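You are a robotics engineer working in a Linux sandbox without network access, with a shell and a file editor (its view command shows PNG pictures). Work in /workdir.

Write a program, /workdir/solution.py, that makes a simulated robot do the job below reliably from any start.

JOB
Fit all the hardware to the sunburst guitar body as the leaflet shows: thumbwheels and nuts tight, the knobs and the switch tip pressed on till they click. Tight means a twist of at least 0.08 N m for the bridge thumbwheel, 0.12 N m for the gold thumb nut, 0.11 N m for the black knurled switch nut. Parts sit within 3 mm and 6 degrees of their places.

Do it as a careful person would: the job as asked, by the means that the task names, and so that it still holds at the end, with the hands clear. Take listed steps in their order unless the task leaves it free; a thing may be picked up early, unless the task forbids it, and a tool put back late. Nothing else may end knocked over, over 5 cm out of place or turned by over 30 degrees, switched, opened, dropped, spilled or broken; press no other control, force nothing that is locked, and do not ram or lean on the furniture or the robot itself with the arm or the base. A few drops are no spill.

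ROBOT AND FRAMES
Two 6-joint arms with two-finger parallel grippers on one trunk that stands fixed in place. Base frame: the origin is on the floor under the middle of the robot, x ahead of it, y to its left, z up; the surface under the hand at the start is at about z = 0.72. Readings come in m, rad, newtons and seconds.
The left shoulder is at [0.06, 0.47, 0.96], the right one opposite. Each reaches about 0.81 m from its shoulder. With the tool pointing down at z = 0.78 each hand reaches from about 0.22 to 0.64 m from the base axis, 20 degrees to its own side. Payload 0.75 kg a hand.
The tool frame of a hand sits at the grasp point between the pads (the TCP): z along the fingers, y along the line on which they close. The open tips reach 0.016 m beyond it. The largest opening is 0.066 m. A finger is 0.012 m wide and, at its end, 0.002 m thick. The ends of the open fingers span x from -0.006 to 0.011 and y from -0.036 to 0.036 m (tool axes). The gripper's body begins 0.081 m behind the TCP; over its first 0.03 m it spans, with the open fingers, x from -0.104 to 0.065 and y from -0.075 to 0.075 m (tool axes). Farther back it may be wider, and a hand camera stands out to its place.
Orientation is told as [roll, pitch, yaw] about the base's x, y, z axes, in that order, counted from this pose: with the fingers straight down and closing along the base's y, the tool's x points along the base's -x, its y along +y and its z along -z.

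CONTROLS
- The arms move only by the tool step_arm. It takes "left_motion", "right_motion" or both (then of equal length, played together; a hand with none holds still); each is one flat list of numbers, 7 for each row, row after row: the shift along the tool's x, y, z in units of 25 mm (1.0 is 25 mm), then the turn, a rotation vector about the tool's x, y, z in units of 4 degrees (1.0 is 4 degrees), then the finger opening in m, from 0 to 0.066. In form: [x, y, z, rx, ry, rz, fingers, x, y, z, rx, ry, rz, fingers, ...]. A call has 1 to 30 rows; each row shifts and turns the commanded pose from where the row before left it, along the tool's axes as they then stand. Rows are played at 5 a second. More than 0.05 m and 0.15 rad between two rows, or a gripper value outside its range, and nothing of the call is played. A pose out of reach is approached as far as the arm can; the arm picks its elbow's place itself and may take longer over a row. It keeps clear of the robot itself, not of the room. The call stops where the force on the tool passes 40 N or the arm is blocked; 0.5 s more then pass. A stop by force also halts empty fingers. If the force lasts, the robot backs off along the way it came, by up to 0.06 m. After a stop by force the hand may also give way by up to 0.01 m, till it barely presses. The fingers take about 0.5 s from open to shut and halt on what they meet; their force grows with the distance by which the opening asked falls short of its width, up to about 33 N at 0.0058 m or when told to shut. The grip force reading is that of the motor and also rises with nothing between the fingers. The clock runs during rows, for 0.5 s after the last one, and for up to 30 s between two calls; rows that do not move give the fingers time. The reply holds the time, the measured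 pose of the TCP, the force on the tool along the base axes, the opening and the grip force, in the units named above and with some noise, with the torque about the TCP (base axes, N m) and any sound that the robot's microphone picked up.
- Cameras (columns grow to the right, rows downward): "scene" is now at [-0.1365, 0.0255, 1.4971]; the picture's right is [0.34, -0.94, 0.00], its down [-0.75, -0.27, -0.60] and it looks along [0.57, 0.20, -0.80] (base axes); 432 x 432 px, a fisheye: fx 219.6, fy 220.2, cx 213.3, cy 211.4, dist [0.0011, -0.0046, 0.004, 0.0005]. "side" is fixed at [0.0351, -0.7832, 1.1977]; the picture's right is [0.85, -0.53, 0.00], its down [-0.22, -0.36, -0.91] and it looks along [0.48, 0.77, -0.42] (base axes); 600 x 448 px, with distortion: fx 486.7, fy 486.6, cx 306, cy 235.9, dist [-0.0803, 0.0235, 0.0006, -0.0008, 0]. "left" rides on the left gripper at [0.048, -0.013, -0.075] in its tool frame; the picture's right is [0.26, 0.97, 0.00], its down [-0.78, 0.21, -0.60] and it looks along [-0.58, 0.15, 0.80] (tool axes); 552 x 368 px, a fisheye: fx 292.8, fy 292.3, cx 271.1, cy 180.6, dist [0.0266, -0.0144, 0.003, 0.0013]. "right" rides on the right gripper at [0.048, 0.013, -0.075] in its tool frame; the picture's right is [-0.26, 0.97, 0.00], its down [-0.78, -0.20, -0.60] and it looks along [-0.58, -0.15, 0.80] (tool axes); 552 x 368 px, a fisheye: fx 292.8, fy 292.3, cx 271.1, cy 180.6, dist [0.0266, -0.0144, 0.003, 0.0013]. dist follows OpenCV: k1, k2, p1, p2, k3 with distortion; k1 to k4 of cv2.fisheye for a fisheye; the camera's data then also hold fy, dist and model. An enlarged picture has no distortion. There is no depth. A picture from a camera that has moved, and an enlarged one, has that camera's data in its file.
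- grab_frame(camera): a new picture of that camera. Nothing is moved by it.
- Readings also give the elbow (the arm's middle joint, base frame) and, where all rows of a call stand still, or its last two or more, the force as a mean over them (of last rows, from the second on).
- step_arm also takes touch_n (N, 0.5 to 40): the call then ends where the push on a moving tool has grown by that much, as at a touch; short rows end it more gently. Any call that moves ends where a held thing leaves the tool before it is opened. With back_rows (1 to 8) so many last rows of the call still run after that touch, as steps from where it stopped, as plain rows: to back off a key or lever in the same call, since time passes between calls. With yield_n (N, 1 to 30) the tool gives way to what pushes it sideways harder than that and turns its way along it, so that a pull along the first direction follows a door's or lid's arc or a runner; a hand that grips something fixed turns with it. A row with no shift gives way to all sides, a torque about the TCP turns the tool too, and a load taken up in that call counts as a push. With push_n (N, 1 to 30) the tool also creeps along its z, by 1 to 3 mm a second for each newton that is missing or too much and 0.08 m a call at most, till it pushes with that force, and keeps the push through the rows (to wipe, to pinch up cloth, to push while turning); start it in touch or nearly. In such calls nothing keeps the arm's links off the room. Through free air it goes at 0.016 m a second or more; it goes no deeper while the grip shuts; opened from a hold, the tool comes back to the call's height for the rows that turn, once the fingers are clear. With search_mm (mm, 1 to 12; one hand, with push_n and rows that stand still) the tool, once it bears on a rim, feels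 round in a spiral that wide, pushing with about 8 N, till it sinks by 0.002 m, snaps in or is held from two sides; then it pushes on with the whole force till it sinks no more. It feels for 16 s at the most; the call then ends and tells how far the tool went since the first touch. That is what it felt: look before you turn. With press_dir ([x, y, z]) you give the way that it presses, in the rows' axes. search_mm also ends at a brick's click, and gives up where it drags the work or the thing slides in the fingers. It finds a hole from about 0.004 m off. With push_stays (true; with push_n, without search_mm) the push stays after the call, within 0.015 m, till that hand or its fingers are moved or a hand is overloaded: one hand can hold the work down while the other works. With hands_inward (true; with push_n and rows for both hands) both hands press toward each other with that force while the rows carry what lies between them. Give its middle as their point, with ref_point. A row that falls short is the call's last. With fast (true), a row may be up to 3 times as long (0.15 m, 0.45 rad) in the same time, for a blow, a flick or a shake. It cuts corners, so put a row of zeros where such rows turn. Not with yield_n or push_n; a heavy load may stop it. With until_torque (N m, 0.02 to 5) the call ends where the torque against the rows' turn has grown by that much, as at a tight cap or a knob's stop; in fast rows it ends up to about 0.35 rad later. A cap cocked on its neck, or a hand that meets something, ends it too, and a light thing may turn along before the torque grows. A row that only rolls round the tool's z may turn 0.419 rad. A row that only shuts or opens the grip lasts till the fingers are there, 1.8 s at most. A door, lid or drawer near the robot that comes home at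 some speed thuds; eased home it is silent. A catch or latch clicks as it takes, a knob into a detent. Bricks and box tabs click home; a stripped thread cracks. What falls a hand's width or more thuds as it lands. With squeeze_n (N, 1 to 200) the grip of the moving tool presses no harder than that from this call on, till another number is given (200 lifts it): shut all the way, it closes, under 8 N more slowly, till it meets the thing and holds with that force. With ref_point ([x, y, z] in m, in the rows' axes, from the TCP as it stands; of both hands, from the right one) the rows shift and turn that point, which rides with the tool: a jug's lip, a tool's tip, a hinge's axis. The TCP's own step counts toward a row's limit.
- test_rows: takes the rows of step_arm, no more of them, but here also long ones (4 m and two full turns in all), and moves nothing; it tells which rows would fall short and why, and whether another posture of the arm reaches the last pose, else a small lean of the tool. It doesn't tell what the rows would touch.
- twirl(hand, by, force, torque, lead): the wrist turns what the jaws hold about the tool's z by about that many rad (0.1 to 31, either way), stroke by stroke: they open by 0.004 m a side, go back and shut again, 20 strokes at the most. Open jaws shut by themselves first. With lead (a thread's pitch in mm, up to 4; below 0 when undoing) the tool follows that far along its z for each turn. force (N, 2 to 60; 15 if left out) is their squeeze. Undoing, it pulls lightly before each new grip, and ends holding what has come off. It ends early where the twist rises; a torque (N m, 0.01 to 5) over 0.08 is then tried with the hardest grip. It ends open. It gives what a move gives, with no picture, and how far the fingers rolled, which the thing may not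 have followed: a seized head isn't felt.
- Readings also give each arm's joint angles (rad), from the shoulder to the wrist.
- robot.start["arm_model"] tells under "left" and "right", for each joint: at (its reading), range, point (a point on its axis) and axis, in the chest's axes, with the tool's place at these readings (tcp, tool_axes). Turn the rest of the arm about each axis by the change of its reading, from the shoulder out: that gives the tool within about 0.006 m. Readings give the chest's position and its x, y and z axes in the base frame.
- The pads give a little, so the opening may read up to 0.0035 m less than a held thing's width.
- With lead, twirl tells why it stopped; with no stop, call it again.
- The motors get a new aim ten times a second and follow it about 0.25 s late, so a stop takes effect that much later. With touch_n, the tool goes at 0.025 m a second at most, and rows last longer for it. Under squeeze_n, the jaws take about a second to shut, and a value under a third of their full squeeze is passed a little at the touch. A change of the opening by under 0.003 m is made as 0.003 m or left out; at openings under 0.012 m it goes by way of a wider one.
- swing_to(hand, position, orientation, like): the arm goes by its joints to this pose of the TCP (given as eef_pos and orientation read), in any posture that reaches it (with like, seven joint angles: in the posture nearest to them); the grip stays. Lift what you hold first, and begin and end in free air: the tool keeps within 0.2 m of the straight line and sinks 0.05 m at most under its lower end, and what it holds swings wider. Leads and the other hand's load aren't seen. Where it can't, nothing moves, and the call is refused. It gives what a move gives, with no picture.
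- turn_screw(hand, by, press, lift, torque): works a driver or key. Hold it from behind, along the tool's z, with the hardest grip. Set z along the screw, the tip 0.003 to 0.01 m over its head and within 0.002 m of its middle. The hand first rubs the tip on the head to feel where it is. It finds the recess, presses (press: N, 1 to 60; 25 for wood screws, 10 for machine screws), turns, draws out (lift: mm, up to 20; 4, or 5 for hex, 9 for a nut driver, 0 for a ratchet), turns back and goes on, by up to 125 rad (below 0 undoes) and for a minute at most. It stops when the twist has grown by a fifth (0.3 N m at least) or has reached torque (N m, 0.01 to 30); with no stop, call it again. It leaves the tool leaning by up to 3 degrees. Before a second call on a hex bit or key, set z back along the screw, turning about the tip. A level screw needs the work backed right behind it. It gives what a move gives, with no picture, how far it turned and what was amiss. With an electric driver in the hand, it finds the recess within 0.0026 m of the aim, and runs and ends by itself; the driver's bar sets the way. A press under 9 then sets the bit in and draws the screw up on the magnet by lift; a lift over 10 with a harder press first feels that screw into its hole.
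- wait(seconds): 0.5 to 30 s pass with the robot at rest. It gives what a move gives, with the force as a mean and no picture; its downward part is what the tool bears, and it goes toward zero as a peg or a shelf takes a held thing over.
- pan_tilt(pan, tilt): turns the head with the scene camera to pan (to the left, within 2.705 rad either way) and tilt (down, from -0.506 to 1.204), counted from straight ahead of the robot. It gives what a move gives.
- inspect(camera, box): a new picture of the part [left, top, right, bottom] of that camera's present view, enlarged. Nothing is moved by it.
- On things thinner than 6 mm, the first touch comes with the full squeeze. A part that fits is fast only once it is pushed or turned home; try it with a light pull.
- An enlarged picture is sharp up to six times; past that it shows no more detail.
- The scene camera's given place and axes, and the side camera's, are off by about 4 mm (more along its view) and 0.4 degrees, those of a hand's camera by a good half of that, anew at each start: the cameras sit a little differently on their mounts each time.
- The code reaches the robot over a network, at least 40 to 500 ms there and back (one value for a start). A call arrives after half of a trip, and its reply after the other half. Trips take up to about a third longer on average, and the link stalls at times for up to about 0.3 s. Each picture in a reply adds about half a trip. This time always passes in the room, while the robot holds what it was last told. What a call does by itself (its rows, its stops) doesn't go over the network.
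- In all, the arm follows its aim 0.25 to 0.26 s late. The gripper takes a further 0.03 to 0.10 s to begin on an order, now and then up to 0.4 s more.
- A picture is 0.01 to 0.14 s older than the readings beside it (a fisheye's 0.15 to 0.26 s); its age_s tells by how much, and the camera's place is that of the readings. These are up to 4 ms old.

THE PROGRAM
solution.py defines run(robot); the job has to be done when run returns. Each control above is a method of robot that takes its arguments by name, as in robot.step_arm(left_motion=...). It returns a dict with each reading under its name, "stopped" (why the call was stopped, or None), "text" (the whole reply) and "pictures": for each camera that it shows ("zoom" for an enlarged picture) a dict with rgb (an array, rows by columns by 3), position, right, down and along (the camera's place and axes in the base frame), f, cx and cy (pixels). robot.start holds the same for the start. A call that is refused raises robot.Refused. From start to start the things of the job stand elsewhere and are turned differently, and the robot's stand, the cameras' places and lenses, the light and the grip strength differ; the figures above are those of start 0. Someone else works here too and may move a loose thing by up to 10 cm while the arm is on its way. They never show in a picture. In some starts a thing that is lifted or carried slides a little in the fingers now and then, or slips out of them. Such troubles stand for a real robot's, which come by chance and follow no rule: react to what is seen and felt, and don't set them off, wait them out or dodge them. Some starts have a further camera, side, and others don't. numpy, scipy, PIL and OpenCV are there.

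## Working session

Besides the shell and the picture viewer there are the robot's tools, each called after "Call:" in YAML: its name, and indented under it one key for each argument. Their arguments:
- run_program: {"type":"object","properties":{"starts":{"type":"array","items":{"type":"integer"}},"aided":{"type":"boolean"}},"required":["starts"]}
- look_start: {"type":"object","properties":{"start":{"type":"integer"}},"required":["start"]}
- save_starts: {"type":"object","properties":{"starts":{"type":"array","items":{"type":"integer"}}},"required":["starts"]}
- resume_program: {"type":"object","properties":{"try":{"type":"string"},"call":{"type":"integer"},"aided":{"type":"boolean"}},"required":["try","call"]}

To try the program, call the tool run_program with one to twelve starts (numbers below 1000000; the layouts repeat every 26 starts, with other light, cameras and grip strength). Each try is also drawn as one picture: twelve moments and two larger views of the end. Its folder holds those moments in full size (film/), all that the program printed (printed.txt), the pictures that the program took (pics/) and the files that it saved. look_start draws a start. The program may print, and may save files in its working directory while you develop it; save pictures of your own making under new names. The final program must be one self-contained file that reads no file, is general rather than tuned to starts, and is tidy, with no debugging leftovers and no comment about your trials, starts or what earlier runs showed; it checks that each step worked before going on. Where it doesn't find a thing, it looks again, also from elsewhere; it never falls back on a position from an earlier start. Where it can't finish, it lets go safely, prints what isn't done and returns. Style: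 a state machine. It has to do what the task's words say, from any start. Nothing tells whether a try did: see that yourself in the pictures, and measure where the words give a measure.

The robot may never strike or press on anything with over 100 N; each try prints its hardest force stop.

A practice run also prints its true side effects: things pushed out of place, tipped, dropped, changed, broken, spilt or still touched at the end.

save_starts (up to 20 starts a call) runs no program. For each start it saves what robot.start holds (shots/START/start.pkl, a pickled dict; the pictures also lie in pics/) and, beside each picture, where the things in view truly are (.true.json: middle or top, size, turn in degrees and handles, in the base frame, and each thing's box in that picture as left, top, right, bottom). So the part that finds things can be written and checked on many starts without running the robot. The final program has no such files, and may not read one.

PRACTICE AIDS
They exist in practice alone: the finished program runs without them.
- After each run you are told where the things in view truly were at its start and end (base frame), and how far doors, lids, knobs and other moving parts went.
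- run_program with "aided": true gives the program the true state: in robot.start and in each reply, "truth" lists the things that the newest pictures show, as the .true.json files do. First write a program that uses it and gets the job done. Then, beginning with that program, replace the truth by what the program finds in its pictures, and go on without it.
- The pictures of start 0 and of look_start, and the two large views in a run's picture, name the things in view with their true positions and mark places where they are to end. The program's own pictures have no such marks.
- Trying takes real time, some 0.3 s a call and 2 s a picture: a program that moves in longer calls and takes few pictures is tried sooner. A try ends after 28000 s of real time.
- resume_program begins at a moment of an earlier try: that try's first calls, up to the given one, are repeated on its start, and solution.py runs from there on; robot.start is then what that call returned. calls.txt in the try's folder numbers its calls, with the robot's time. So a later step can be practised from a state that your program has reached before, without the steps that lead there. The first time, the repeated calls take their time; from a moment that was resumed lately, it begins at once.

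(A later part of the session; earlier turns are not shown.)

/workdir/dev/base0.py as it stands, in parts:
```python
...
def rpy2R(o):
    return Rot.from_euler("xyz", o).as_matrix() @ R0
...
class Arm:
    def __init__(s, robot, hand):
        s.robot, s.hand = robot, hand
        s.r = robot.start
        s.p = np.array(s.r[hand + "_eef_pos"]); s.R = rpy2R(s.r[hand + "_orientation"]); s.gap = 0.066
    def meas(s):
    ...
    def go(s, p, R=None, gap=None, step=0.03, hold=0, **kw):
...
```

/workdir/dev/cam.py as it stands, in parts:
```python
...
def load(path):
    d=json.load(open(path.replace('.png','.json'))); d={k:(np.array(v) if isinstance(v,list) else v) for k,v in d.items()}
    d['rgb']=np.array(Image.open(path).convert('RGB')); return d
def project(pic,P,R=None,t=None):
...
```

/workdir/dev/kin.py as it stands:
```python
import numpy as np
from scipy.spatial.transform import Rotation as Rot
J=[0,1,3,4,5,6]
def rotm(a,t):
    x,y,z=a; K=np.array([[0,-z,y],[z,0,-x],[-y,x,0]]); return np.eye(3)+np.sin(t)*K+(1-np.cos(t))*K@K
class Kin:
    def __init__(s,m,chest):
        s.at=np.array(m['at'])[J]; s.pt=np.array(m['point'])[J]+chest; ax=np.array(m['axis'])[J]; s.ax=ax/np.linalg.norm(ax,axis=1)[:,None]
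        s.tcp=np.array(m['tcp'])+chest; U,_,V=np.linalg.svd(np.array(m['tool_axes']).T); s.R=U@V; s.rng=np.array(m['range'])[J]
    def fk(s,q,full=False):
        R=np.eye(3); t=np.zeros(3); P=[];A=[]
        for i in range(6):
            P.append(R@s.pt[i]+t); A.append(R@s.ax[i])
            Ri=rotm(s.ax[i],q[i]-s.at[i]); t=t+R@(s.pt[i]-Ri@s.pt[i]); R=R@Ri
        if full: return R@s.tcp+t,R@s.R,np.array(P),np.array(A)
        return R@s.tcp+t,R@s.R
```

View /tmp/m.png

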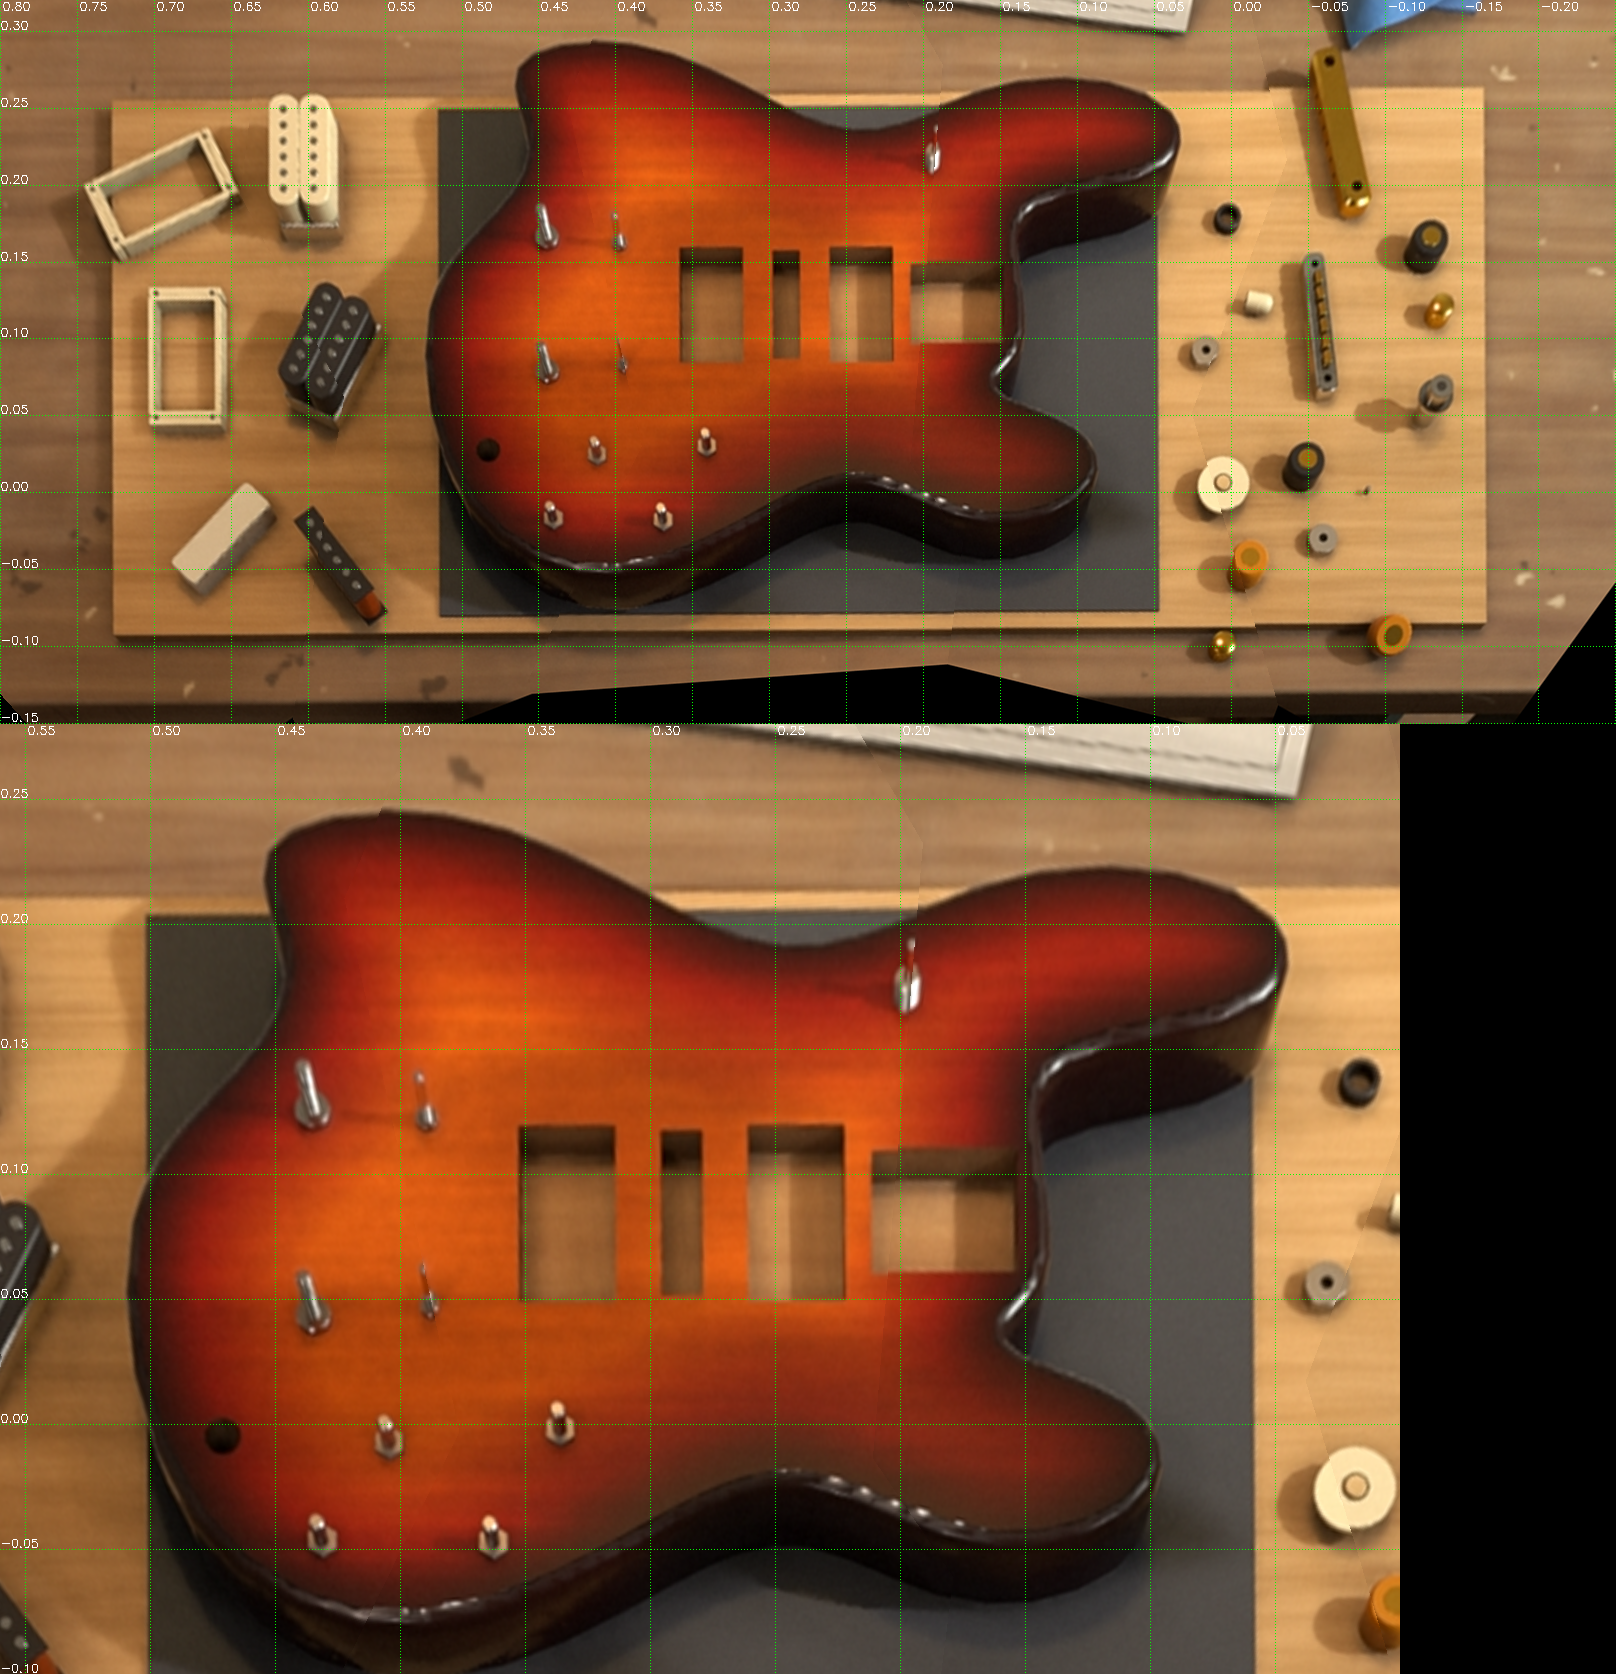

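```bash
cd /workdir; cat > dev/v0.py <<'EOF'
import sys,pickle; sys.path.insert(0,'/workdir/dev')
from cam import *
from kin import *
from scipy.optimize import least_squares
OUT=np.array([(130,1290),(135,1230),(152,1175),(200,1120),(245,1065),(275,1015),(284,975),(275,920),(266,880),(272,850),(310,825),(380,812),(440,814),(520,835),(600,870),(680,912),(750,940),(800,946),(870,930),(930,905),(1000,883),(1100,868),(1170,872),(1230,892),(1275,925),(1287,960),(1280,990),(1240,1015),(1150,1035),(1080,1055),(1048,1080),(1040,1120),(1043,1200),(1047,1250),(1035,1300),(1010,1335),(1025,1358),(1090,1385),(1140,1420),(1160,1460),(1145,1500),(1090,1530),(1030,1538),(960,1530),(890,1503),(830,1482),(780,1476),(700,1498),(620,1542),(540,1590),(460,1615),(400,1622),(330,1608),(260,1570),(200,1510),(155,1430),(135,1360)],float)
OUT=np.stack([0.28-(OUT[:,1]-723)*0.0004,0.56-OUT[:,0]*0.0004],1)  # washer frame
RES=0.002
def tex():
    X,Y=np.meshgrid(np.arange(-0.3,0.5,RES),np.arange(-0.4,1.0,RES),indexing='ij')
    base=np.zeros(X.shape+(3,),np.float32); base[:]=(150,110,75)
    base[(X>-.087)&(X<.258)&(Y>-.168)&(Y<.725)]=(215,160,95)
    base[(X>-.08)&(X<.25)&(Y>.045)&(Y<.51)]=(68,64,62)
    m=np.zeros(X.shape,np.uint8); cv2.fillPoly(m,[np.round((OUT[:,::-1]-[-.4,-.3])/RES).astype(np.int32)],1)
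    d=cv2.distanceTransform(m,cv2.DIST_L2,5)*RES
    top=np.stack([np.interp(d,[0,.004,.015,.03,.06],c) for c in ([35,45,110,165,215],[22,20,25,40,90],[20,18,18,18,15])],-1).astype(np.float32)
    for y0,y1,w in ((.314,.353,.0355),(.279,.296,.0335),(.222,.261,.0355),(.154,.211,.025)):
        top[(abs(X-.085)<w)&(Y>y0)&(Y<y1)]=(130,85,45)
    valid=((X>-.135)&(X<.30)).astype(np.float32)
    return base,top,m.astype(np.float32),valid
TEX=tex()
def rays(pic,uv):
    x=(uv[...,0]-pic['cx'])/pic['f']; y=(uv[...,1]-pic['cy'])/pic.get('fy',pic['f'])
    if pic.get('model')=='fisheye':
        r=np.hypot(x,y)+1e-12; th=r.copy(); k=pic['dist']
        for _ in range(6):
            t2=th*th; th=r/(1+t2*(k[0]+t2*(k[1]+t2*(k[2]+t2*k[3]))))
        return np.stack([x*np.sin(th)/r,y*np.sin(th)/r,np.cos(th)],-1)
    d=np.stack([x,y,1+0*x],-1); return d/np.linalg.norm(d,axis=-1,keepdims=True)
def render(D,R,t,w):
    d=D@R.T; dz=np.minimum(d[...,2],-1e-3)
    def at(z,T):
        P=t+d*((z-t[2])/dz)[...,None]
        return cv2.remap(T,((P[...,1]-w[1]+.4)/RES).astype(np.float32),((P[...,0]-w[0]+.3)/RES).astype(np.float32),cv2.INTER_LINEAR)
    im=at(.729,TEX[0]); v=at(.729,TEX[3])
    for z in (.732,.746,.76):
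        a=at(z,TEX[2])[...,None]; im=im*(1-a)+a*np.float32([30,18,14])
    a=at(.775,TEX[2]); im=im*(1-a[...,None])+a[...,None]*at(.775,TEX[1])
    return im,np.maximum(v,a)
def feat(im):
    s=im.sum(-1)+30
    return np.stack([(im[...,0]-im[...,1])/s*3,(im[...,1]-im[...,2])/s*6,np.log(s)*.35],-1).astype(np.float32)
def camR(p): 
    U,_,V=np.linalg.svd(np.stack([p['right'],p['down'],p['along']],1)); return U@V
def coarse(pic,w,free,R=None,t=None):
    R=camR(pic) if R is None else R; t=pic['position'].copy() if t is None else t
    k=4; uv=np.stack(np.meshgrid(np.arange(138)*k+1.5,np.arange(92)*k+1.5),-1); D=rays(pic,uv)
    I=feat(cv2.resize(pic['rgb'].astype(np.float32),(138,92),interpolation=cv2.INTER_AREA)); fr=cv2.resize(free,(138,92),interpolation=cv2.INTER_AREA)>.99
    x=np.zeros(6); sc=np.array([.06]*3+[.012]*3)
    pose=lambda x:(Rot.from_rotvec(x[:3]).as_matrix()@R,t+x[3:])
    for sg in (5,5,3,3,3,2,2,1.2,1.2,1.2):
        im,v=render(D,*pose(x),w); m=(fr&(v>.99)).astype(np.float32)
        B=lambda F:cv2.GaussianBlur(F*m[...,None],(0,0),sg)[m>0]/cv2.GaussianBlur(m,(0,0),sg)[m>0][:,None]
        F0=B(feat(im)); Ib=B(I)
        Jm=np.stack([(B(feat(render(D,*pose(x+e),w)[0]))-B(feat(render(D,*pose(x-e),w)[0]))).ravel()/2/e.sum() for e in np.diag([.01]*3+[.002]*3)],1)
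        n=len(F0); N=np.concatenate([np.tile(np.eye(3),(n,1)),np.tile(np.eye(3),(n,1))*(F0-F0.mean(0)).ravel()[:,None]],1)
        A=np.hstack([Jm,N]); r=(Ib-F0).ravel(); wt=np.ones(len(r))
        for _ in range(3):
            H=(A.T*wt)@A/(0.1**2*sg*sg*30); g=(A.T*wt)@r/(0.1**2*sg*sg*30); H[:6,:6]+=np.diag(1/sc**2); g[:6]-=x/sc**2; H[9:,9:]+=np.eye(3)*10
            dx=np.linalg.solve(H,g); wt=1/(1+((r-A@dx)/.08)**2)
        x+=dx[:6]
    return pose(x)+(x,np.mean(abs(r-A@dx)))
def fingermask(pics):
    a=np.stack([cv2.GaussianBlur(p['rgb'],(0,0),1.5)[...,0] for p in pics]).astype(np.float32)
    m=(np.percentile(a,85,axis=0)<105).astype(np.uint8)
    m=cv2.morphologyEx(m,cv2.MORPH_CLOSE,np.ones((45,45),np.uint8)); m=cv2.morphologyEx(m,cv2.MORPH_OPEN,np.ones((5,5),np.uint8))
    return 1-cv2.dilate(m,np.ones((13,13),np.uint8)).astype(np.float32)
if __name__=='__main__':
    import time
    np.set_printoptions(precision=1,suppress=True,linewidth=200)
    allp=[]; ims=[]
    Ds={s:pickle.load(open(f'runs/008_start{s}/data.pkl','rb')) for s in (0,1,2,10)}
    for s,d in Ds.items():
        w=[t for t in d['start']['truth'] if 'washer' in t['name']][0]['centre']
        for h in ('left','right'):
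            L=[l for l in d['log'] if l['hand']==h]; free=fingermask([l['pic'] for l in L]); X=[]
            for l in L:
                R,t,x,e=coarse(l['pic'],w,free); X.append(np.r_[np.degrees(x[:3]),x[3:]*1000,e*100])
                allp.append(dict(s=s,h=h,w=np.array(w),pic=l['pic'],r=l['r'],R=R,t=t,free=free>0,cmd=l['cmd']))
            print(s,h,np.median(X,0),np.std(X,0))
            if s==0 and h=='left': print(np.array(X))
            a=allp[-3]; uv=np.stack(np.meshgrid(np.arange(552.),np.arange(368.)),-1)
            im,v=render(rays(a['pic'],uv),a['R'],a['t'],w); o=a['pic']['rgb'].copy(); o[(cv2.Canny(im.astype(np.uint8),100,200)>0)]=(0,255,0); o[free==0]//=2; ims.append(o)
    pickle.dump((allp,{s:d['start']['arm_model'] for s,d in Ds.items()}),open('/tmp/allp.pkl','wb'))
    Image.fromarray(np.vstack([np.hstack(ims[i:i+3]) for i in (0,3)])).save('/tmp/m.png')
EOF
time python3 dev/v0.py
```

```text
0 left [-2.3 -0.1 -1.9 -9.4 11.5 -1.9 10.2] [1.6 1.3 1.2 6.6 7.3 6.5 1.5]
[[ -5.4  -2.1  -1.6 -17.4  19.3  -2.7  10.9]
 [ -4.   -0.4  -2.9  -5.4  15.9  -6.8  13.4]
 [ -1.9  -0.9  -2.2 -12.9   9.    1.   10.9]
 [ -1.4   2.2   0.1   3.4   4.9  -3.1   8.9]
 [ -3.1  -2.   -2.9 -17.6  15.5 -12.7   9.6]
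 [ -3.4   0.   -2.8   2.1  16.1  -4.4  11.3]
 [ -1.9   1.1  -2.7  -3.3   9.2   3.3  10.5]
 [ -1.9   0.5  -2.3  -8.7   6.5 -10.3   7.6]
 [ -0.7   0.8  -0.6   0.9   0.8  -4.2   8.1]
 [ -1.5   0.4  -0.8  -5.2   0.7   4.7   9.5]
 [ -2.6  -0.9  -3.4 -10.8  17.2   0.   10.3]
 [ -5.1   2.5  -1.7 -16.2  22.4  11.9  12.4]
 [ -3.    2.1   1.   -1.1  13.7  -1.    9.7]
 [ -3.6  -0.6  -2.1 -10.2  19.6  -9.8  10.6]
 [ -0.3  -0.4  -1.4 -11.    2.2   4.5  10.1]
 [  0.4  -0.2  -0.8 -11.    0.8   6.9   8.8]]
0 right [ 1.9 -0.3 -1.8 -7.7  1.1  2.7  6.4] [1.  0.7 0.5 5.  3.9 3.9 1.1]
1 left [-0.9 -0.2  0.6 -7.6  9.1 -5.7  9.4] [1.3 1.3 0.7 4.7 4.8 5.7 1.3]
1 right [-0.1 -3.   4.4 -7.8  1.5 -1.2  6.2] [1.  1.2 0.9 5.1 3.6 4.4 1.1]
2 left [-1.9 -0.  -2.2 -4.8  7.8 -7.5  8.4] [1.9 1.5 1.2 5.7 5.4 5.2 2.3]
2 right [ 0.4  1.8 -0.8 -4.6  2.4  3.1  6.6] [1.1 0.9 0.8 4.4 4.1 3.3 1. ]
10 left [-1.6  1.2 -0.5 -4.6 12.3 -0.9  9. ] [1.6 1.3 0.9 5.  6.4 5.6 1.2]
10 right [-1.3 -0.5  2.4 -3.4 -0.7 -0.8  5.7] [1.  1.5 0.6 2.3 2.3 5.1 1.2]
real	0m59.013s
user	0m57.452s
sys	0m0.696s
```

View /tmp/m.png

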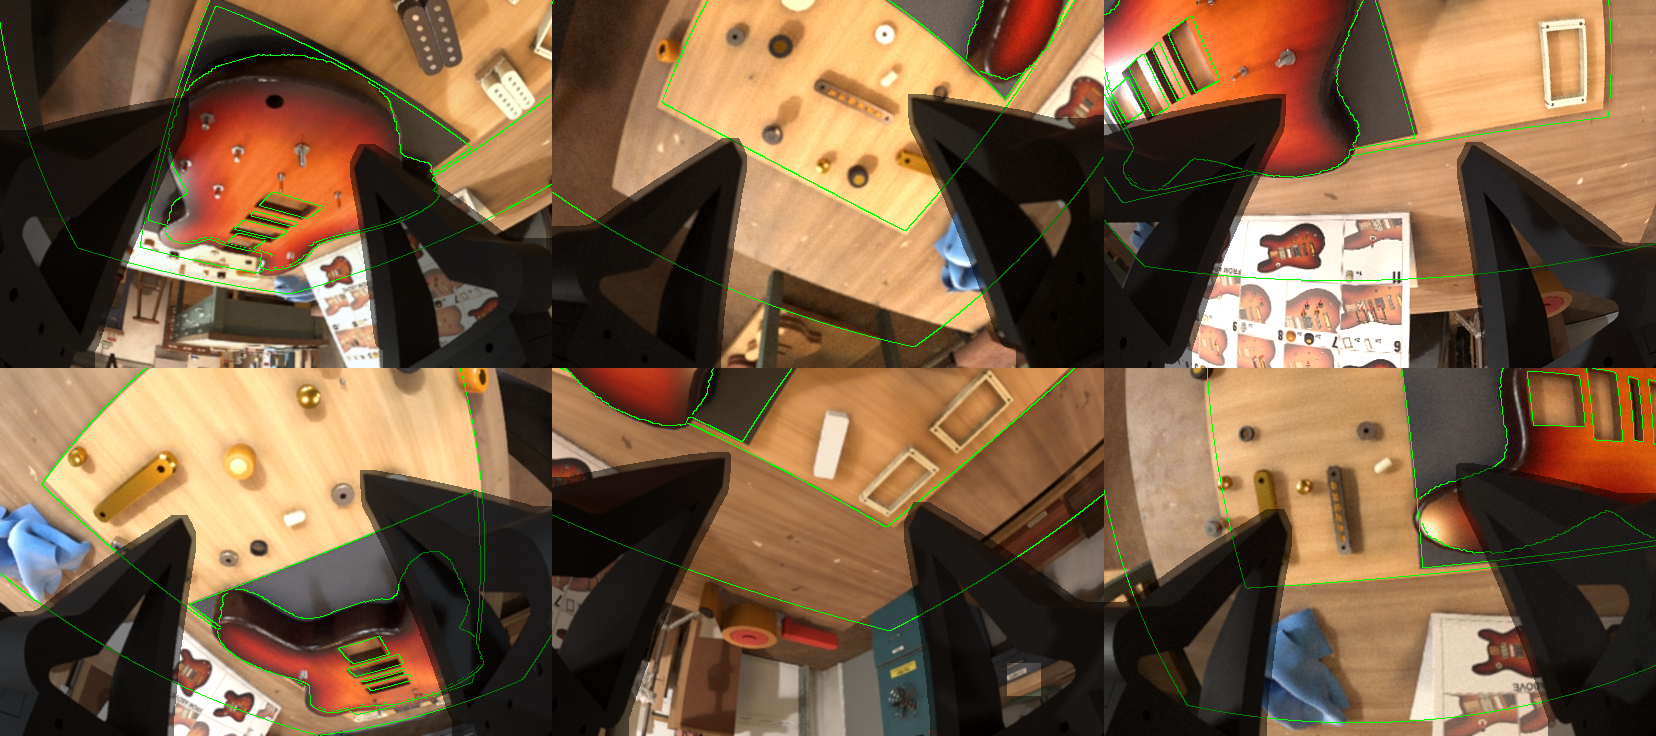

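```bash
cd /workdir; cat > dev/ba0.py <<'EOF'
from v0 import *
from scipy.interpolate import CubicSpline
from scipy import ndimage
np.set_printoptions(precision=2,suppress=True,linewidth=200)
names=dict(bx0=-.087,bx1=.258,by0=-.168,by1=.725,mx0=-.08,mx1=.25,my0=.045,my1=.51,mz=.002,top=.046,cx=.085,yaw=0.,
  a0=.314,a1=.353,aw=.0355,b0=.279,b1=.296,bw=.0335,c0=.222,c1=.261,cw=.0355,d0=.154,d1=.211,dw=.025,jx=-.089,jy=.471,jr=.007,re=.005)
K0=list(names); 
def resamp(O,n):
    s=np.r_[0,np.cumsum(np.linalg.norm(np.roll(O,-1,0)-O,axis=1))]; sp=CubicSpline(s,np.vstack([O,O[:1]]),bc_type='periodic'); u=np.linspace(0,s[-1],n,endpoint=False); return sp(u),sp(u,1)
O=OUT.copy()
if np.sum(O[:,0]*np.roll(O[:,1],-1)-O[:,1]*np.roll(O[:,0],-1))<0: O=O[::-1]
O,OT=resamp(O,80); ON=np.stack([OT[:,1],-OT[:,0]],1); ON/=np.linalg.norm(ON,axis=1)[:,None]; O=O-[.085,0]
def rect(x0,x1,y0,y1,z,n):
    C=np.array([[x0,y0,z],[x1,y0,z],[x1,y1,z],[x0,y1,z]]); P=[];T=[]
    for i in range(4):
        a,b=C[i],C[(i+1)%4]; m=n[i%2]; P.append(a+(b-a)*((np.arange(m)+1)/(m+1))[:,None]); T.append(np.tile((b-a)/np.linalg.norm(b-a),(m,1)))
    return np.vstack(P),np.vstack(T)
def gen(th):
    d=dict(zip(K0,th)); off=th[len(K0):]; S=[]
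    def add(PT,kind,g,r=0):
        P,T=PT
        if g:
            Rz=rotm([0,0,1],d['yaw']); P=(P-[0,.3,0])@Rz.T+[d['cx'],.3,d['top']]; T=T@Rz.T
        S.append((P,T,np.full(len(P),kind),np.full(len(P),r)))
    add(rect(d['bx0'],d['bx1'],d['by0'],d['by1'],0,(50,130)),0,0)
    add(rect(d['mx0'],d['mx1'],d['my0'],d['my1'],d['mz'],(60,80)),1,0)
    for k in 'abcd': add(rect(-d[k+'w'],d[k+'w'],d[k+'0'],d[k+'1'],0,(14,4 if k=='b' else 8)),2,1)
    a=np.arange(10)*np.pi/5
    add((np.stack([d['jx']+d['jr']*np.cos(a),d['jy']+d['jr']*np.sin(a),0*a],1),np.stack([-np.sin(a),np.cos(a),0*a],1)),3,1)
    sp=CubicSpline(np.arange(81),np.vstack([O+ON*off[:,None],(O+ON*off[:,None])[:1]]),bc_type='periodic'); u=np.arange(320)/4; p=sp(u); t=sp(u,1); t/=np.linalg.norm(t,axis=1)[:,None]
    p=p-d['re']*np.stack([t[:,1],-t[:,0]],1)
    add((np.c_[p,0*u-d['re']],np.c_[t,0*u]),4,1,d['re'])
    return [np.concatenate(x) for x in zip(*S)]
WANT=np.array([[0,-.3,-1],[0,.3,1],[1,.3,0],[.5,.3,1],[-.3,0,1.]])
def place(P,T,r,kind,t,mz):
    m=np.cross(T,t-P); m/=np.linalg.norm(m,axis=1)[:,None]; Q=P+m*r[:,None]
    facing=np.einsum('ij,ij->i',np.cross(T,[0,0,1]),t-P)>0
    Q[:,2]-=((kind==1)&facing)*mz
    return Q,m,facing
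def measure(pic,F,R,t,Q,m,want,L):
    uv=project(pic,Q,R,t); n=project(pic,Q+m*1e-4,R,t)-uv; n/=np.linalg.norm(n,axis=1)[:,None]; tt=np.stack([-n[:,1],n[:,0]],1)
    k=np.arange(-L-2,L+2.01,.5); g=(uv[:,None,None]+k[None,:,None,None]*n[:,None,None]+np.array([-1.5,0,1.5])[None,None,:,None]*tt[:,None,None]).astype(np.float32)
    pr=cv2.remap(F,g[...,0].reshape(len(Q),-1),g[...,1].reshape(len(Q),-1),cv2.INTER_LINEAR,borderMode=cv2.BORDER_REPLICATE).reshape(len(Q),len(k),3,3).mean(2)
    f=feat(pr); sc=np.einsum('ikc,ic->ik',f[:,6:]-f[:,:-6],want)[:,1:-1]; kk=k[4:-4]
    j=np.argmax(np.minimum(sc,.5+.1*sc)*np.exp(-.5*(kk/(L*.7))**2),1); I=np.arange(len(Q)); s=sc[I,j]; j=j+4
    dv=pr[I,j+4]-pr[I,j-4]; w=np.einsum('ikc,ic->ik',pr[:,2:]-pr[:,:-2],dv); w=np.maximum(w,0)
    win=abs(np.arange(1,len(k)-1)[None]-j[:,None])<=3; w=w*win; w=np.maximum(w-.4*w.max(1)[:,None],0)+1e-9*win
    off=(w*k[1:-1]).sum(1)/w.sum(1)
    return uv+off[:,None]*n,n,s
def gmask(th):
    P,T,kind,r=gen(th); m=np.zeros((800,1400),np.uint8); cv2.fillPoly(m,[np.round((P[kind==4][:,1::-1]+[.4,.3])/.001).astype(np.int32)],1); return cv2.dilate(m,cv2.getStructuringElement(cv2.MORPH_ELLIPSE,(19,19)))
def visible(a,Q,kind,facing,t,gm):
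    uv=project(a['pic'],Q,a['R'],t); h,w=a['pic']['rgb'].shape[:2]
    ok=(uv[:,0]>5)&(uv[:,0]<w-6)&(uv[:,1]>5)&(uv[:,1]<h-6)
    ok&=a['free'][np.clip(uv[:,1],0,h-1).astype(int),np.clip(uv[:,0],0,w-1).astype(int)]
    d=t-Q; ok&=d[:,2]/np.linalg.norm(d,axis=1)>.3
    for z in (0.002,.015,.03,.046):
        X=Q+d*((z-Q[:,2])/d[:,2])[:,None]; ok&=~((kind<2)&(gm[np.clip((X[:,0]+.3)/.001,0,799).astype(int),np.clip((X[:,1]+.4)/.001,0,1399).astype(int)]>0))
    return ok&~((kind==4)&facing)
def jac(pic,R,t,Q,n):
    u0=project(pic,Q,R,t); G=np.stack([np.einsum('ij,ij->i',project(pic,Q+e,R,t)-u0,n)/1e-5 for e in np.eye(3)*1e-5],1)
    return u0,G,np.hstack([np.cross(G,Q-t),-G])
if __name__=='__main__':
    allp,models=pickle.load(open('/tmp/allp.pkl','rb'))
    th=np.r_[list(names.values()),np.zeros(80)]; th0=th.copy(); sg=np.r_[[.005]*len(K0),[.004]*80]; sg[K0.index('mz')]=.001; sg[K0.index('re')]=.002
    for a in allp: a['F']=cv2.GaussianBlur(a['pic']['rgb'].astype(np.float32),(0,0),.7); a['o']=np.r_[a['w'][:2],.729]
    for it,L in enumerate((10,10,8,6,6,4,4,3,3,3,3)):
        P,T,kind,r=gen(th); gm=gmask(th); K=len(th)
        dg=[gen(th+e) for e in np.eye(K)*1e-5]; JP=np.stack([(g[0]-P)/1e-5 for g in dg],-1); Jr=np.stack([(g[3]-r)/1e-5 for g in dg],-1)
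        Hs=np.diag(1/sg**2); gs=(th0-th)/sg**2; back=[]; res=[]
        for a in allp:
            t=a['t']-a['o']; Q,m,facing=place(P,T,r,kind,t,th[K0.index('mz')]); ok=visible(a,Q,kind,facing,t,gm)
            i=np.flatnonzero(ok); uv,n,s=measure(a['pic'],a['F'],a['R'],t,Q[i],m[i],WANT[kind[i]],L)
            u0,G,Jc=jac(a['pic'],a['R'],t,Q[i],n); e=np.einsum('ij,ij->i',uv-u0,n)
            Jq=JP[i]+m[i][:,:,None]*Jr[i][:,None,:]; Jq[(kind[i]==1)&facing[i],2,K0.index('mz')]=0
            Jm=np.einsum('ij,ijk->ik',G,Jq); w0=np.clip((s-.03)/.1,0,1)/.5**2
            x0=np.r_[Rot.from_matrix(a['R']@camR(a['pic']).T).as_rotvec(),a['t']-a['pic']['position']]; pr=1/np.array([.05]*3+[.008]*3)**2
            dx=np.zeros(6)
            for c in (L/2,L/3,L/5,L/7):
                w=w0/(1+((e-Jc@dx)/c)**2); Hc=(Jc.T*w)@Jc+np.diag(pr); gc=(Jc.T*w)@e-pr*x0; dx=np.linalg.solve(Hc,gc)
            Hcm=(Jc.T*w)@Jm; Hi=np.linalg.inv(Hc); Hs+=(Jm.T*w)@Jm-Hcm.T@Hi@Hcm; gs+=(Jm.T*w)@e-Hcm.T@Hi@gc; back.append((Hi,gc,Hcm)); a['cov']=Hi
            a['res']=(e-Jc@dx)[s>.08]; res.append(np.c_[kind[i],e-Jc@dx][s>.08]); a['dbg']=(u0,uv,s)
        dth=np.linalg.solve(Hs,gs)*(it>0); th+=dth
        for a,(Hi,gc,Hcm) in zip(allp,back):
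            dx=Hi@(gc-Hcm@dth); a['R']=Rot.from_rotvec(dx[:3]).as_matrix()@a['R']; a['t']=a['t']+dx[3:]
        res=np.vstack(res); print(it,[np.round(np.median(abs(res[res[:,0]==k,1])),2) for k in range(5)])
    print({k:round(v*1000,2) for k,v in zip(K0,th)}); print(th[len(K0):]*1000)
    ims=[]
    for a in allp[5::22]:
        o=a['pic']['rgb'].copy()
        for u,v,s in zip(*a['dbg']): cv2.circle(o,tuple(np.round(u).astype(int)),1,(0,255,0) if np.linalg.norm(u-v)<.7 and s>.08 else (0,0,255),-1)
        ims.append(o)
    Image.fromarray(np.vstack([np.hstack(ims[i:i+3]) for i in (0,3)])).save('/tmp/m.png')
    for a in allp: del a['F']
    pickle.dump((allp,models,th),open('/tmp/allp2.pkl','wb'))
EOF
cd dev; time python3 ba0.py
```

```text
0 [np.float64(0.58), np.float64(0.6), np.float64(0.95), np.float64(1.47), np.float64(0.88)]
1 [np.float64(0.48), np.float64(0.59), np.float64(0.93), np.float64(1.17), np.float64(0.83)]
2 [np.float64(0.13), np.float64(0.12), np.float64(0.43), np.float64(0.5), np.float64(0.29)]
3 [np.float64(0.11), np.float64(0.08), np.float64(0.33), np.float64(0.38), np.float64(0.23)]
4 [np.float64(0.11), np.float64(0.08), np.float64(0.32), np.float64(0.33), np.float64(0.21)]
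5 [np.float64(0.1), np.float64(0.08), np.float64(0.27), np.float64(0.3), np.float64(0.19)]
6 [np.float64(0.1), np.float64(0.07), np.float64(0.26), np.float64(0.29), np.float64(0.18)]
7 [np.float64(0.1), np.float64(0.08), np.float64(0.23), np.float64(0.25), np.float64(0.18)]
8 [np.float64(0.1), np.float64(0.08), np.float64(0.23), np.float64(0.25), np.float64(0.17)]
9 [np.float64(0.1), np.float64(0.08), np.float64(0.22), np.float64(0.25), np.float64(0.17)]
10 [np.float64(0.1), np.float64(0.08), np.float64(0.22), np.float64(0.24), np.float64(0.17)]
{'bx0': np.float64(-84.74), 'bx1': np.float64(261.17), 'by0': np.float64(-169.97), 'by1': np.float64(721.26), 'mx0': np.float64(-75.1), 'mx1': np.float64(251.71), 'my0': np.float64(42.76), 'my1': np.float64(508.31), 'mz': np.float64(1.84), 'top': np.float64(44.32), 'cx': np.float64(88.35), 'yaw': np.float64(-0.43), 'a0': np.float64(308.44), 'a1': np.float64(346.12), 'aw': np.float64(34.91), 'b0': np.float64(274.08), 'b1': np.float64(289.19), 'bw': np.float64(32.42), 'c0': np.float64(217.18), 'c1': np.float64(254.89), 'cw': np.float64(34.81), 'd0': np.float64(146.69), 'd1': np.float64(205.83), 'dw': np.float64(24.75), 'jx': np.float64(-87.19), 'jy': np.float64(465.71), 'jr': np.float64(6.97), 're': np.float64(4.44)}
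[-4.9  -5.15 -4.31 -3.81 -3.02 -2.62 -2.39 -2.43 -2.34 -1.94 -0.34  0.24  0.91  2.91  4.7   5.31  0.69  0.   -1.73  0.54 -1.2  -3.91 -0.39  2.26  2.27  1.74 -2.38  2.7   6.88  4.76  5.28  4.92 -0.59
  0.07  4.85  6.01  4.55  3.74 -0.09 -3.05 -4.3  -4.92 -5.07 -1.81  7.48  5.48  4.03  2.41  1.75  1.61  1.12 -0.08 -1.12 -0.74  0.52  2.6   4.73  6.08  6.46  6.59  6.49  6.39  6.04  5.26  4.53  4.29
  3.82  2.22 -4.1  -6.72 -6.   -3.94 -0.8   1.31  2.73  1.13 -1.69 -2.81 -3.27 -4.39]
real	0m9.745s
user	0m14.207s
sys	0m0.881s
```

View /tmp/m.png

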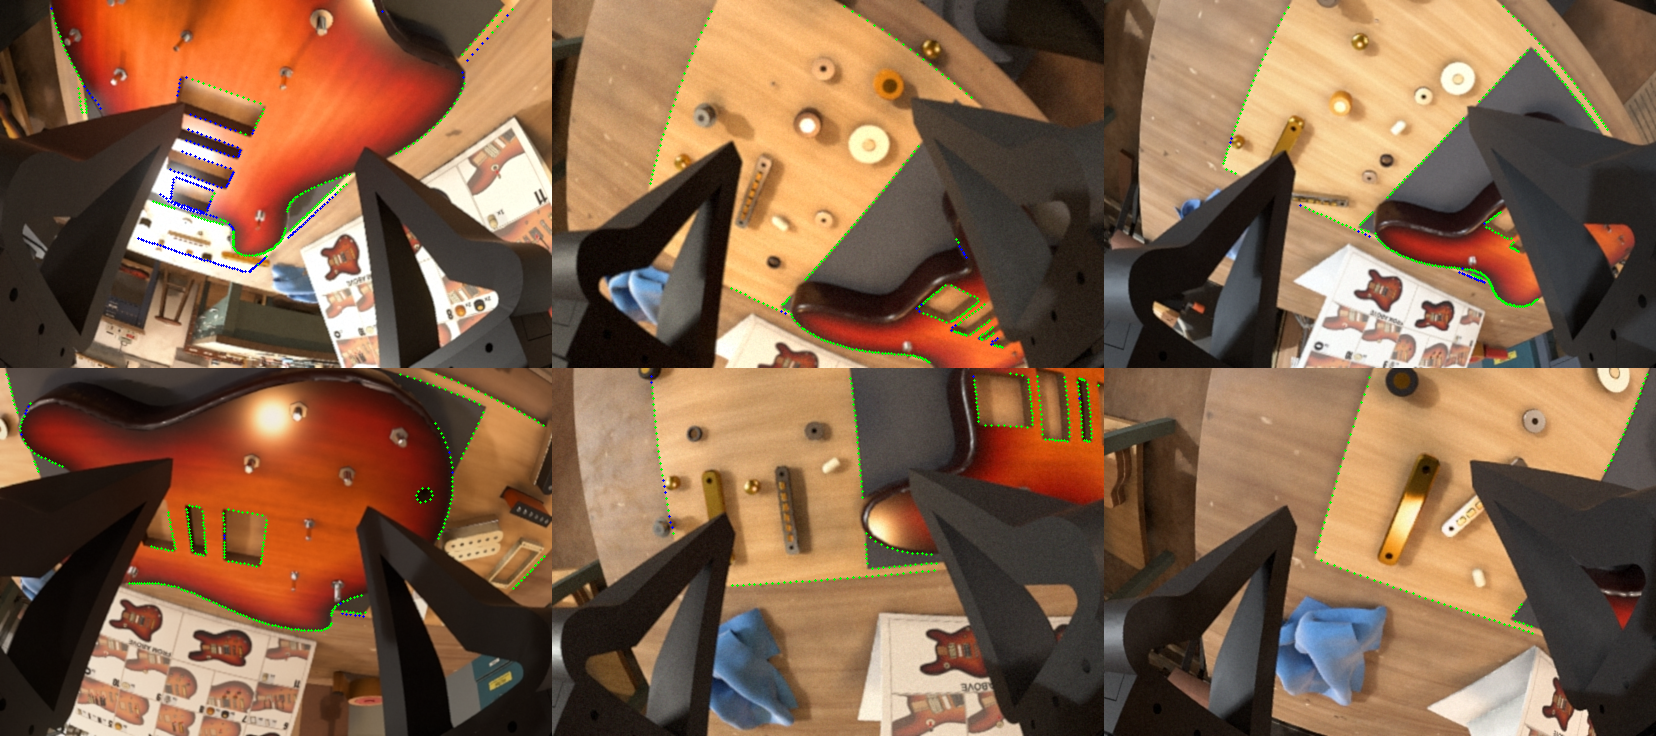

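```bash
cd /workdir/dev; cat > kfit.py <<'EOF'
from ba0 import *
allp,models,th=pickle.load(open('/tmp/allp2.pkl','rb'))
groups=sorted({(a['s'],a['h']) for a in allp})
kins={g:Kin(models[g[0]][g[1]],np.array([0,0,.96])) for g in groups}
from base0 import rpy2R
prev={}
for a in allp:
    h=a['h']; a['q']=np.array(a['r'][h+'_joint angles'])[J]; a['p']=np.array(a['r'][h+'_eef_pos']); a['Rt']=rpy2R(a['r'][h+'_orientation'])
    k=kins[a['s'],h]; p,R,P,A=k.fk(a['q'],True); a['fk']=(p,R); a['P']=P; a['A']=A
    a['mt']=R.T@(a['pic']['position']-p); a['mR']=R.T@camR(a['pic'])
    coms=[(1,(P[1]+P[2])/2,1.0),(2,(P[2]+P[3])/2,.5),(3,(P[3]+P[4])/2,.4),(4,(P[4]+P[5])/2,.3),(5,P[5]+R@[-.01,0,.02],.5)]
    a['tau']=np.array([sum(A[j]@np.cross(c-P[j],[0,0,-9.8*m]) for i,c,m in coms if i>=j) for j in range(6)])
    a['dir']=np.sign(a['q']-prev.get((a['s'],h),k.at)); prev[a['s'],h]=a['q']
    a['W']=np.linalg.cholesky(np.linalg.inv(a['cov']*1+np.diag([.001**2]*3+[.0003**2]*3))).T
for h in ('left','right'):
    L=[a for a in allp if a['h']==h]; print(h,'mount',np.mean([a['mt'] for a in L],0)*1000,np.std([a['mt'] for a in L],0)*1000,'fk-read',np.std([a['fk'][0]-a['p'] for a in L],0)*1000, 'tau',np.mean([a['tau'] for a in L],0),np.std([a['tau'] for a in L],0))
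def model(a,x,use):
    k=kins[a['s'],a['h']]; p,R=k.fk(a['q']+x[:6]+use[0]*x[12:18]*a['tau']+use[1]*x[18:24]*np.tanh(a['tau']/.05)+use[2]*x[24:30]*a['dir']+use[3]*x[30:36]*(a['q']-[.7,.6,1.2,0,1.3,.7]))
    return R@Rot.from_rotvec(x[6:9]).as_matrix()@a['mR'],p+R@(a['mt']+x[9:12])
SG=np.r_[[.04]*6,[.004]*3,[.002]*3,[.005,.005,.01,.03,.05,.05],[.01]*6,[.01]*6,[.02]*6]
def res(X,use,raw=False):
    out=[]
    for a in allp:
        i=groups.index((a['s'],a['h'])); x=X[4+36*i:40+36*i]; R,t=model(a,x,use); c=a['o']+[.085,.28,0]
        e=np.r_[Rot.from_matrix(a['R']@R.T).as_rotvec(),c+(a['t']-c)*(1+X[0])+X[1:4]*[1,1,0]-t]
        if raw: out.append(e); continue
        e=a['W']@e; out.append(e/(1+e@e/60)**.25)
    if raw: return np.array(out)
    return np.r_[np.concatenate(out),X[4:]/np.tile(SG,8),X[:4]/.02]
sp=np.zeros((128*6+288+4,292),int); sp[:,:4]=1
for n,a in enumerate(allp):
    i=groups.index((a['s'],a['h'])); sp[6*n:6*n+6,4+36*i:40+36*i]=1
sp[768:768+288,4:]=np.eye(288)
good=np.array([np.sqrt(np.diag(a['cov']))[3:].max()<.0006 for a in allp]); print(good.sum())
for use in ([0,0,0,0],[1,1,0,0],[1,1,1,0],[1,1,1,1]):
    s=least_squares(res,np.zeros(292),args=(use,),jac_sparsity=sp,x_scale=np.r_[[.005]*4,np.tile(SG,8)],max_nfev=15,tr_options=dict(atol=1e-10,btol=1e-10,maxiter=2000)); e=res(s.x,use,True)[good]
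    print(use,round(s.cost),'scale,off',s.x[:4]*1000,'rot',np.degrees(1.48*np.median(abs(e[:,:3]),0)),'mm',1.48*np.median(abs(e[:,3:]),0)*1000)
    if use[2] and not use[3]:
        for i,g in enumerate(groups):
            x=s.x[4+36*i:40+36*i]; print(g,'off',np.degrees(x[:6]),'mnt',np.degrees(x[6:9]),x[9:12]*1000,'\n     sag',np.degrees(x[12:18]),'gl',np.degrees(x[18:24]),'dir',np.degrees(x[24:30]))
EOF
time python3 kfit.py
```

```text
left mount [ 47.54 -12.58 -75.16] [0.41 0.53 0.28] fk-read [0.3  0.29 0.27] tau [ 0.    7.32  3.52 -0.02  0.04  0.  ] [0.   1.46 0.27 0.12 0.13 0.  ]
right mount [ 47.68  12.63 -74.66] [0.41 0.36 0.3 ] fk-read [0.24 0.25 0.3 ] tau [ 0.    6.92  3.47  0.01  0.03 -0.  ] [0.   1.57 0.27 0.1  0.12 0.  ]
89
[0, 0, 0, 0] 1303 scale,off [ 9.29  0.83 -0.6   0.  ] rot [0.09 0.1  0.06] mm [0.61 0.58 0.42]
[1, 1, 0, 0] 1174 scale,off [ 9.4   1.2  -0.66  0.  ] rot [0.09 0.09 0.04] mm [0.54 0.57 0.4 ]
[1, 1, 1, 0] 1067 scale,off [ 9.58  0.97 -0.72  0.  ] rot [0.09 0.09 0.06] mm [0.48 0.49 0.41]
(0, 'left') off [-0.03 -0.62  1.22  0.62 -0.87 -2.53] mnt [ 0.03 -0.22  0.03] [ 2.56 -0.93 -0.48] 
     sag [ 0.    0.02 -0.16 -0.06 -0.21  0.12] gl [ 0.   -0.04  0.08 -0.05  0.03  0.1 ] dir [ 0.03 -0.   -0.04 -0.02 -0.01  0.  ]
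(0, 'right') off [-0.06 -0.96  0.65  0.72 -0.86  1.78] mnt [ 0.22 -0.14  0.01] [ 1.56  0.99 -2.06] 
     sag [ 0.    0.05  0.03  0.85 -0.24 -0.5 ] gl [ 0.   -0.06  0.04 -0.04  0.01 -0.39] dir [ 0.08 -0.02 -0.04  0.01 -0.04 -0.02]
(1, 'left') off [-0.15  0.43 -0.29 -0.01  0.44  0.46] mnt [-0.15 -0.33 -0.  ] [-0.47  0.2   3.47] 
     sag [ 0.   -0.04  0.09  0.17 -0.39 -0.06] gl [ 0.    0.03 -0.02 -0.01  0.01 -0.04] dir [-0.01  0.02  0.03  0.05  0.01 -0.02]
(1, 'right') off [ 1.74 -1.24  1.04 -3.29 -2.29 -1.07] mnt [ 0.05 -0.21 -0.01] [4.03 1.5  1.  ] 
     sag [ 0.    0.09 -0.07  2.08 -0.73  1.14] gl [ 0.   -0.08  0.07 -0.06  0.06  0.91] dir [ 0.09 -0.1  -0.14 -0.04 -0.16 -0.  ]
(2, 'left') off [-0.53  0.01  0.12  1.62  0.37 -4.02] mnt [-0.15 -0.21  0.02] [-3.57  2.28  4.45] 
     sag [ 0.   -0.01 -0.04  0.19 -0.19  0.13] gl [ 0.    0.    0.01 -0.03  0.    0.1 ] dir [-0.  0. -0. -0.  0. -0.]
(2, 'right') off [-0.83  1.12 -2.06  1.15  2.18 -0.7 ] mnt [-0.1  -0.11 -0.02] [ 0.4   1.53 -0.29] 
     sag [ 0.   -0.08  0.38  0.31  0.02 -0.12] gl [ 0.    0.07 -0.13 -0.21 -0.05 -0.1 ] dir [-0.06 -0.05 -0.03 -0.06 -0.04 -0.01]
(10, 'left') off [-0.99  0.15 -0.08  1.71  1.17 -2.2 ] mnt [-0.15 -0.13  0.01] [ 0.21  0.6  -0.55] 
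     sag [ 0.   -0.01 -0.01 -0.87  0.93 -0.04] gl [ 0.    0.01 -0.01  0.08 -0.17 -0.03] dir [-0.    0.01 -0.01  0.03 -0.02 -0.02]
(10, 'right') off [ 0.71  1.26 -1.27 -2.52  1.55 -0.98] mnt [ 0.03 -0.11  0.01] [-1.31 -2.1  -2.27] 
     sag [ 0.   -0.06  0.08 -0.36 -0.09  0.1 ] gl [ 0.    0.08 -0.08 -0.01 -0.04  0.08] dir [-0.04  0.02  0.01 -0.01  0.01  0.01]
[1, 1, 1, 1] 988 scale,off [ 8.5   0.78 -0.5   0.  ] rot [0.08 0.1  0.07] mm [0.51 0.43 0.32]
real	0m51.688s
user	0m50.973s
sys	0m0.177s
```

```bash
cd /workdir; cat dev/base0.py | sed 's/^        print(s.hand.*$/        pass/' > solution.py; cat >> solution.py <<'EOF'
def run(robot):
    arms = {h: Arm(robot, h) for h in ("left", "right")}
    arms["right"].go([0.3, -0.4, 1.0], rpy2R([0, 0, 0]))
    a = arms["left"]; log = []
    def rec(tag):
        log.append(dict(tag=tag, cmd=(a.p.copy(), a.R.copy()), r={k: v for k, v in a.r.items() if k not in ("truth", "pictures")}))
    a.go([0.47, 0.15, 0.9], rpy2R([0, 0, -0.5])); rec("start")
    a.go([0.47, 0.15, 0.85]); rec("down")
    a.r = robot.wait(seconds=2); rec("wait")
    a.r = robot.wait(seconds=5); rec("wait")
    rad = np.array([0.41, -0.32, 0]); rad /= np.linalg.norm(rad)
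    for name, d in (("rad", rad), ("tan", np.cross([0, 0, 1], rad)), ("z", np.array([0, 0, 1.0]))):
        for sg in [1] * 6 + [-1] * 9 + [1] * 3:
            a.go(a.p + d * 0.002 * sg); rec(name)
    for sg in [1] * 4 + [-1] * 6:
        a.go(a.p, Rot.from_rotvec([0, 0, 0.005 * sg]).as_matrix() @ a.R); rec("yaw")
    pickle.dump(dict(start=robot.start, log=log), open("data.pkl", "wb"))
EOF
```

```text
(no output)
```

Call:
run_program:
  starts: [0]

```text
start 0: the program ran to its end; ended at 73 s after 69 calls; force stops 0; side effects: none; picture: runs/010_start0/film.png
truly, at the start (base frame, m): cream twin-coil pickup middle [0.59, 0.335, 0.742], turned -90.0 degrees; pickup ring middle [0.583, 0.433, 0.733], turned 25.0 degrees; black twin-coil pickup middle [0.47, 0.321, 0.742], turned -117.0 degrees; pickup ring middle [0.475, 0.418, 0.733], turned -90.0 degrees; narrow copper coil middle [0.335, 0.315, 0.742], turned -53.0 degrees; white coil cover middle [0.357, 0.393, 0.736], turned 47.0 degrees; six-saddle bridge middle [0.489, -0.319, 0.736], turned -84.0 degrees; gold tailpiece middle [0.614, -0.333, 0.735], turned -78.0 degrees; cream switch washer middle [0.385, -0.255, 0.738], turned -90.0 degrees; barrel jack middle [0.433, -0.388, 0.743], turned 87.0 degrees; bridge thumbwheel middle [0.352, -0.321, 0.732], turned 8.0 degrees; gold thumb nut middle [0.289, -0.257, 0.726], turned 31.0 degrees; bridge thumbwheel middle [0.476, -0.245, 0.732], turned -173.0 degrees; gold thumb nut middle [0.499, -0.397, 0.735], turned -109.0 degrees; amber speed knob middle [0.334, -0.271, 0.736], turned 22.0 degrees; amber speed knob middle [0.29, -0.365, 0.732], turned 153.0 degrees
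truly, at the end (base frame, m): cream twin-coil pickup middle [0.59, 0.335, 0.742], turned -90.0 degrees; pickup ring middle [0.583, 0.433, 0.733], turned 25.0 degrees; black twin-coil pickup middle [0.47, 0.321, 0.742], turned -117.0 degrees; pickup ring middle [0.475, 0.418, 0.733], turned -90.0 degrees; narrow copper coil middle [0.335, 0.315, 0.742], turned -53.0 degrees; white coil cover middle [0.357, 0.393, 0.736], turned 47.0 degrees; six-saddle bridge middle [0.489, -0.319, 0.736], turned -84.0 degrees; gold tailpiece middle [0.614, -0.333, 0.735], turned -78.0 degrees; cream switch washer middle [0.385, -0.255, 0.738], turned -90.0 degrees; barrel jack middle [0.433, -0.388, 0.743], turned 87.0 degrees; bridge thumbwheel middle [0.352, -0.321, 0.732], turned 8.0 degrees; gold thumb nut middle [0.289, -0.257, 0.726], turned 31.0 degrees; bridge thumbwheel middle [0.476, -0.245, 0.732], turned -173.0 degrees; gold thumb nut middle [0.499, -0.397, 0.735], turned -109.0 degrees; amber speed knob middle [0.334, -0.271, 0.736], turned 22.0 degrees; amber speed knob middle [0.29, -0.365, 0.732], turned 153.0 degrees
```

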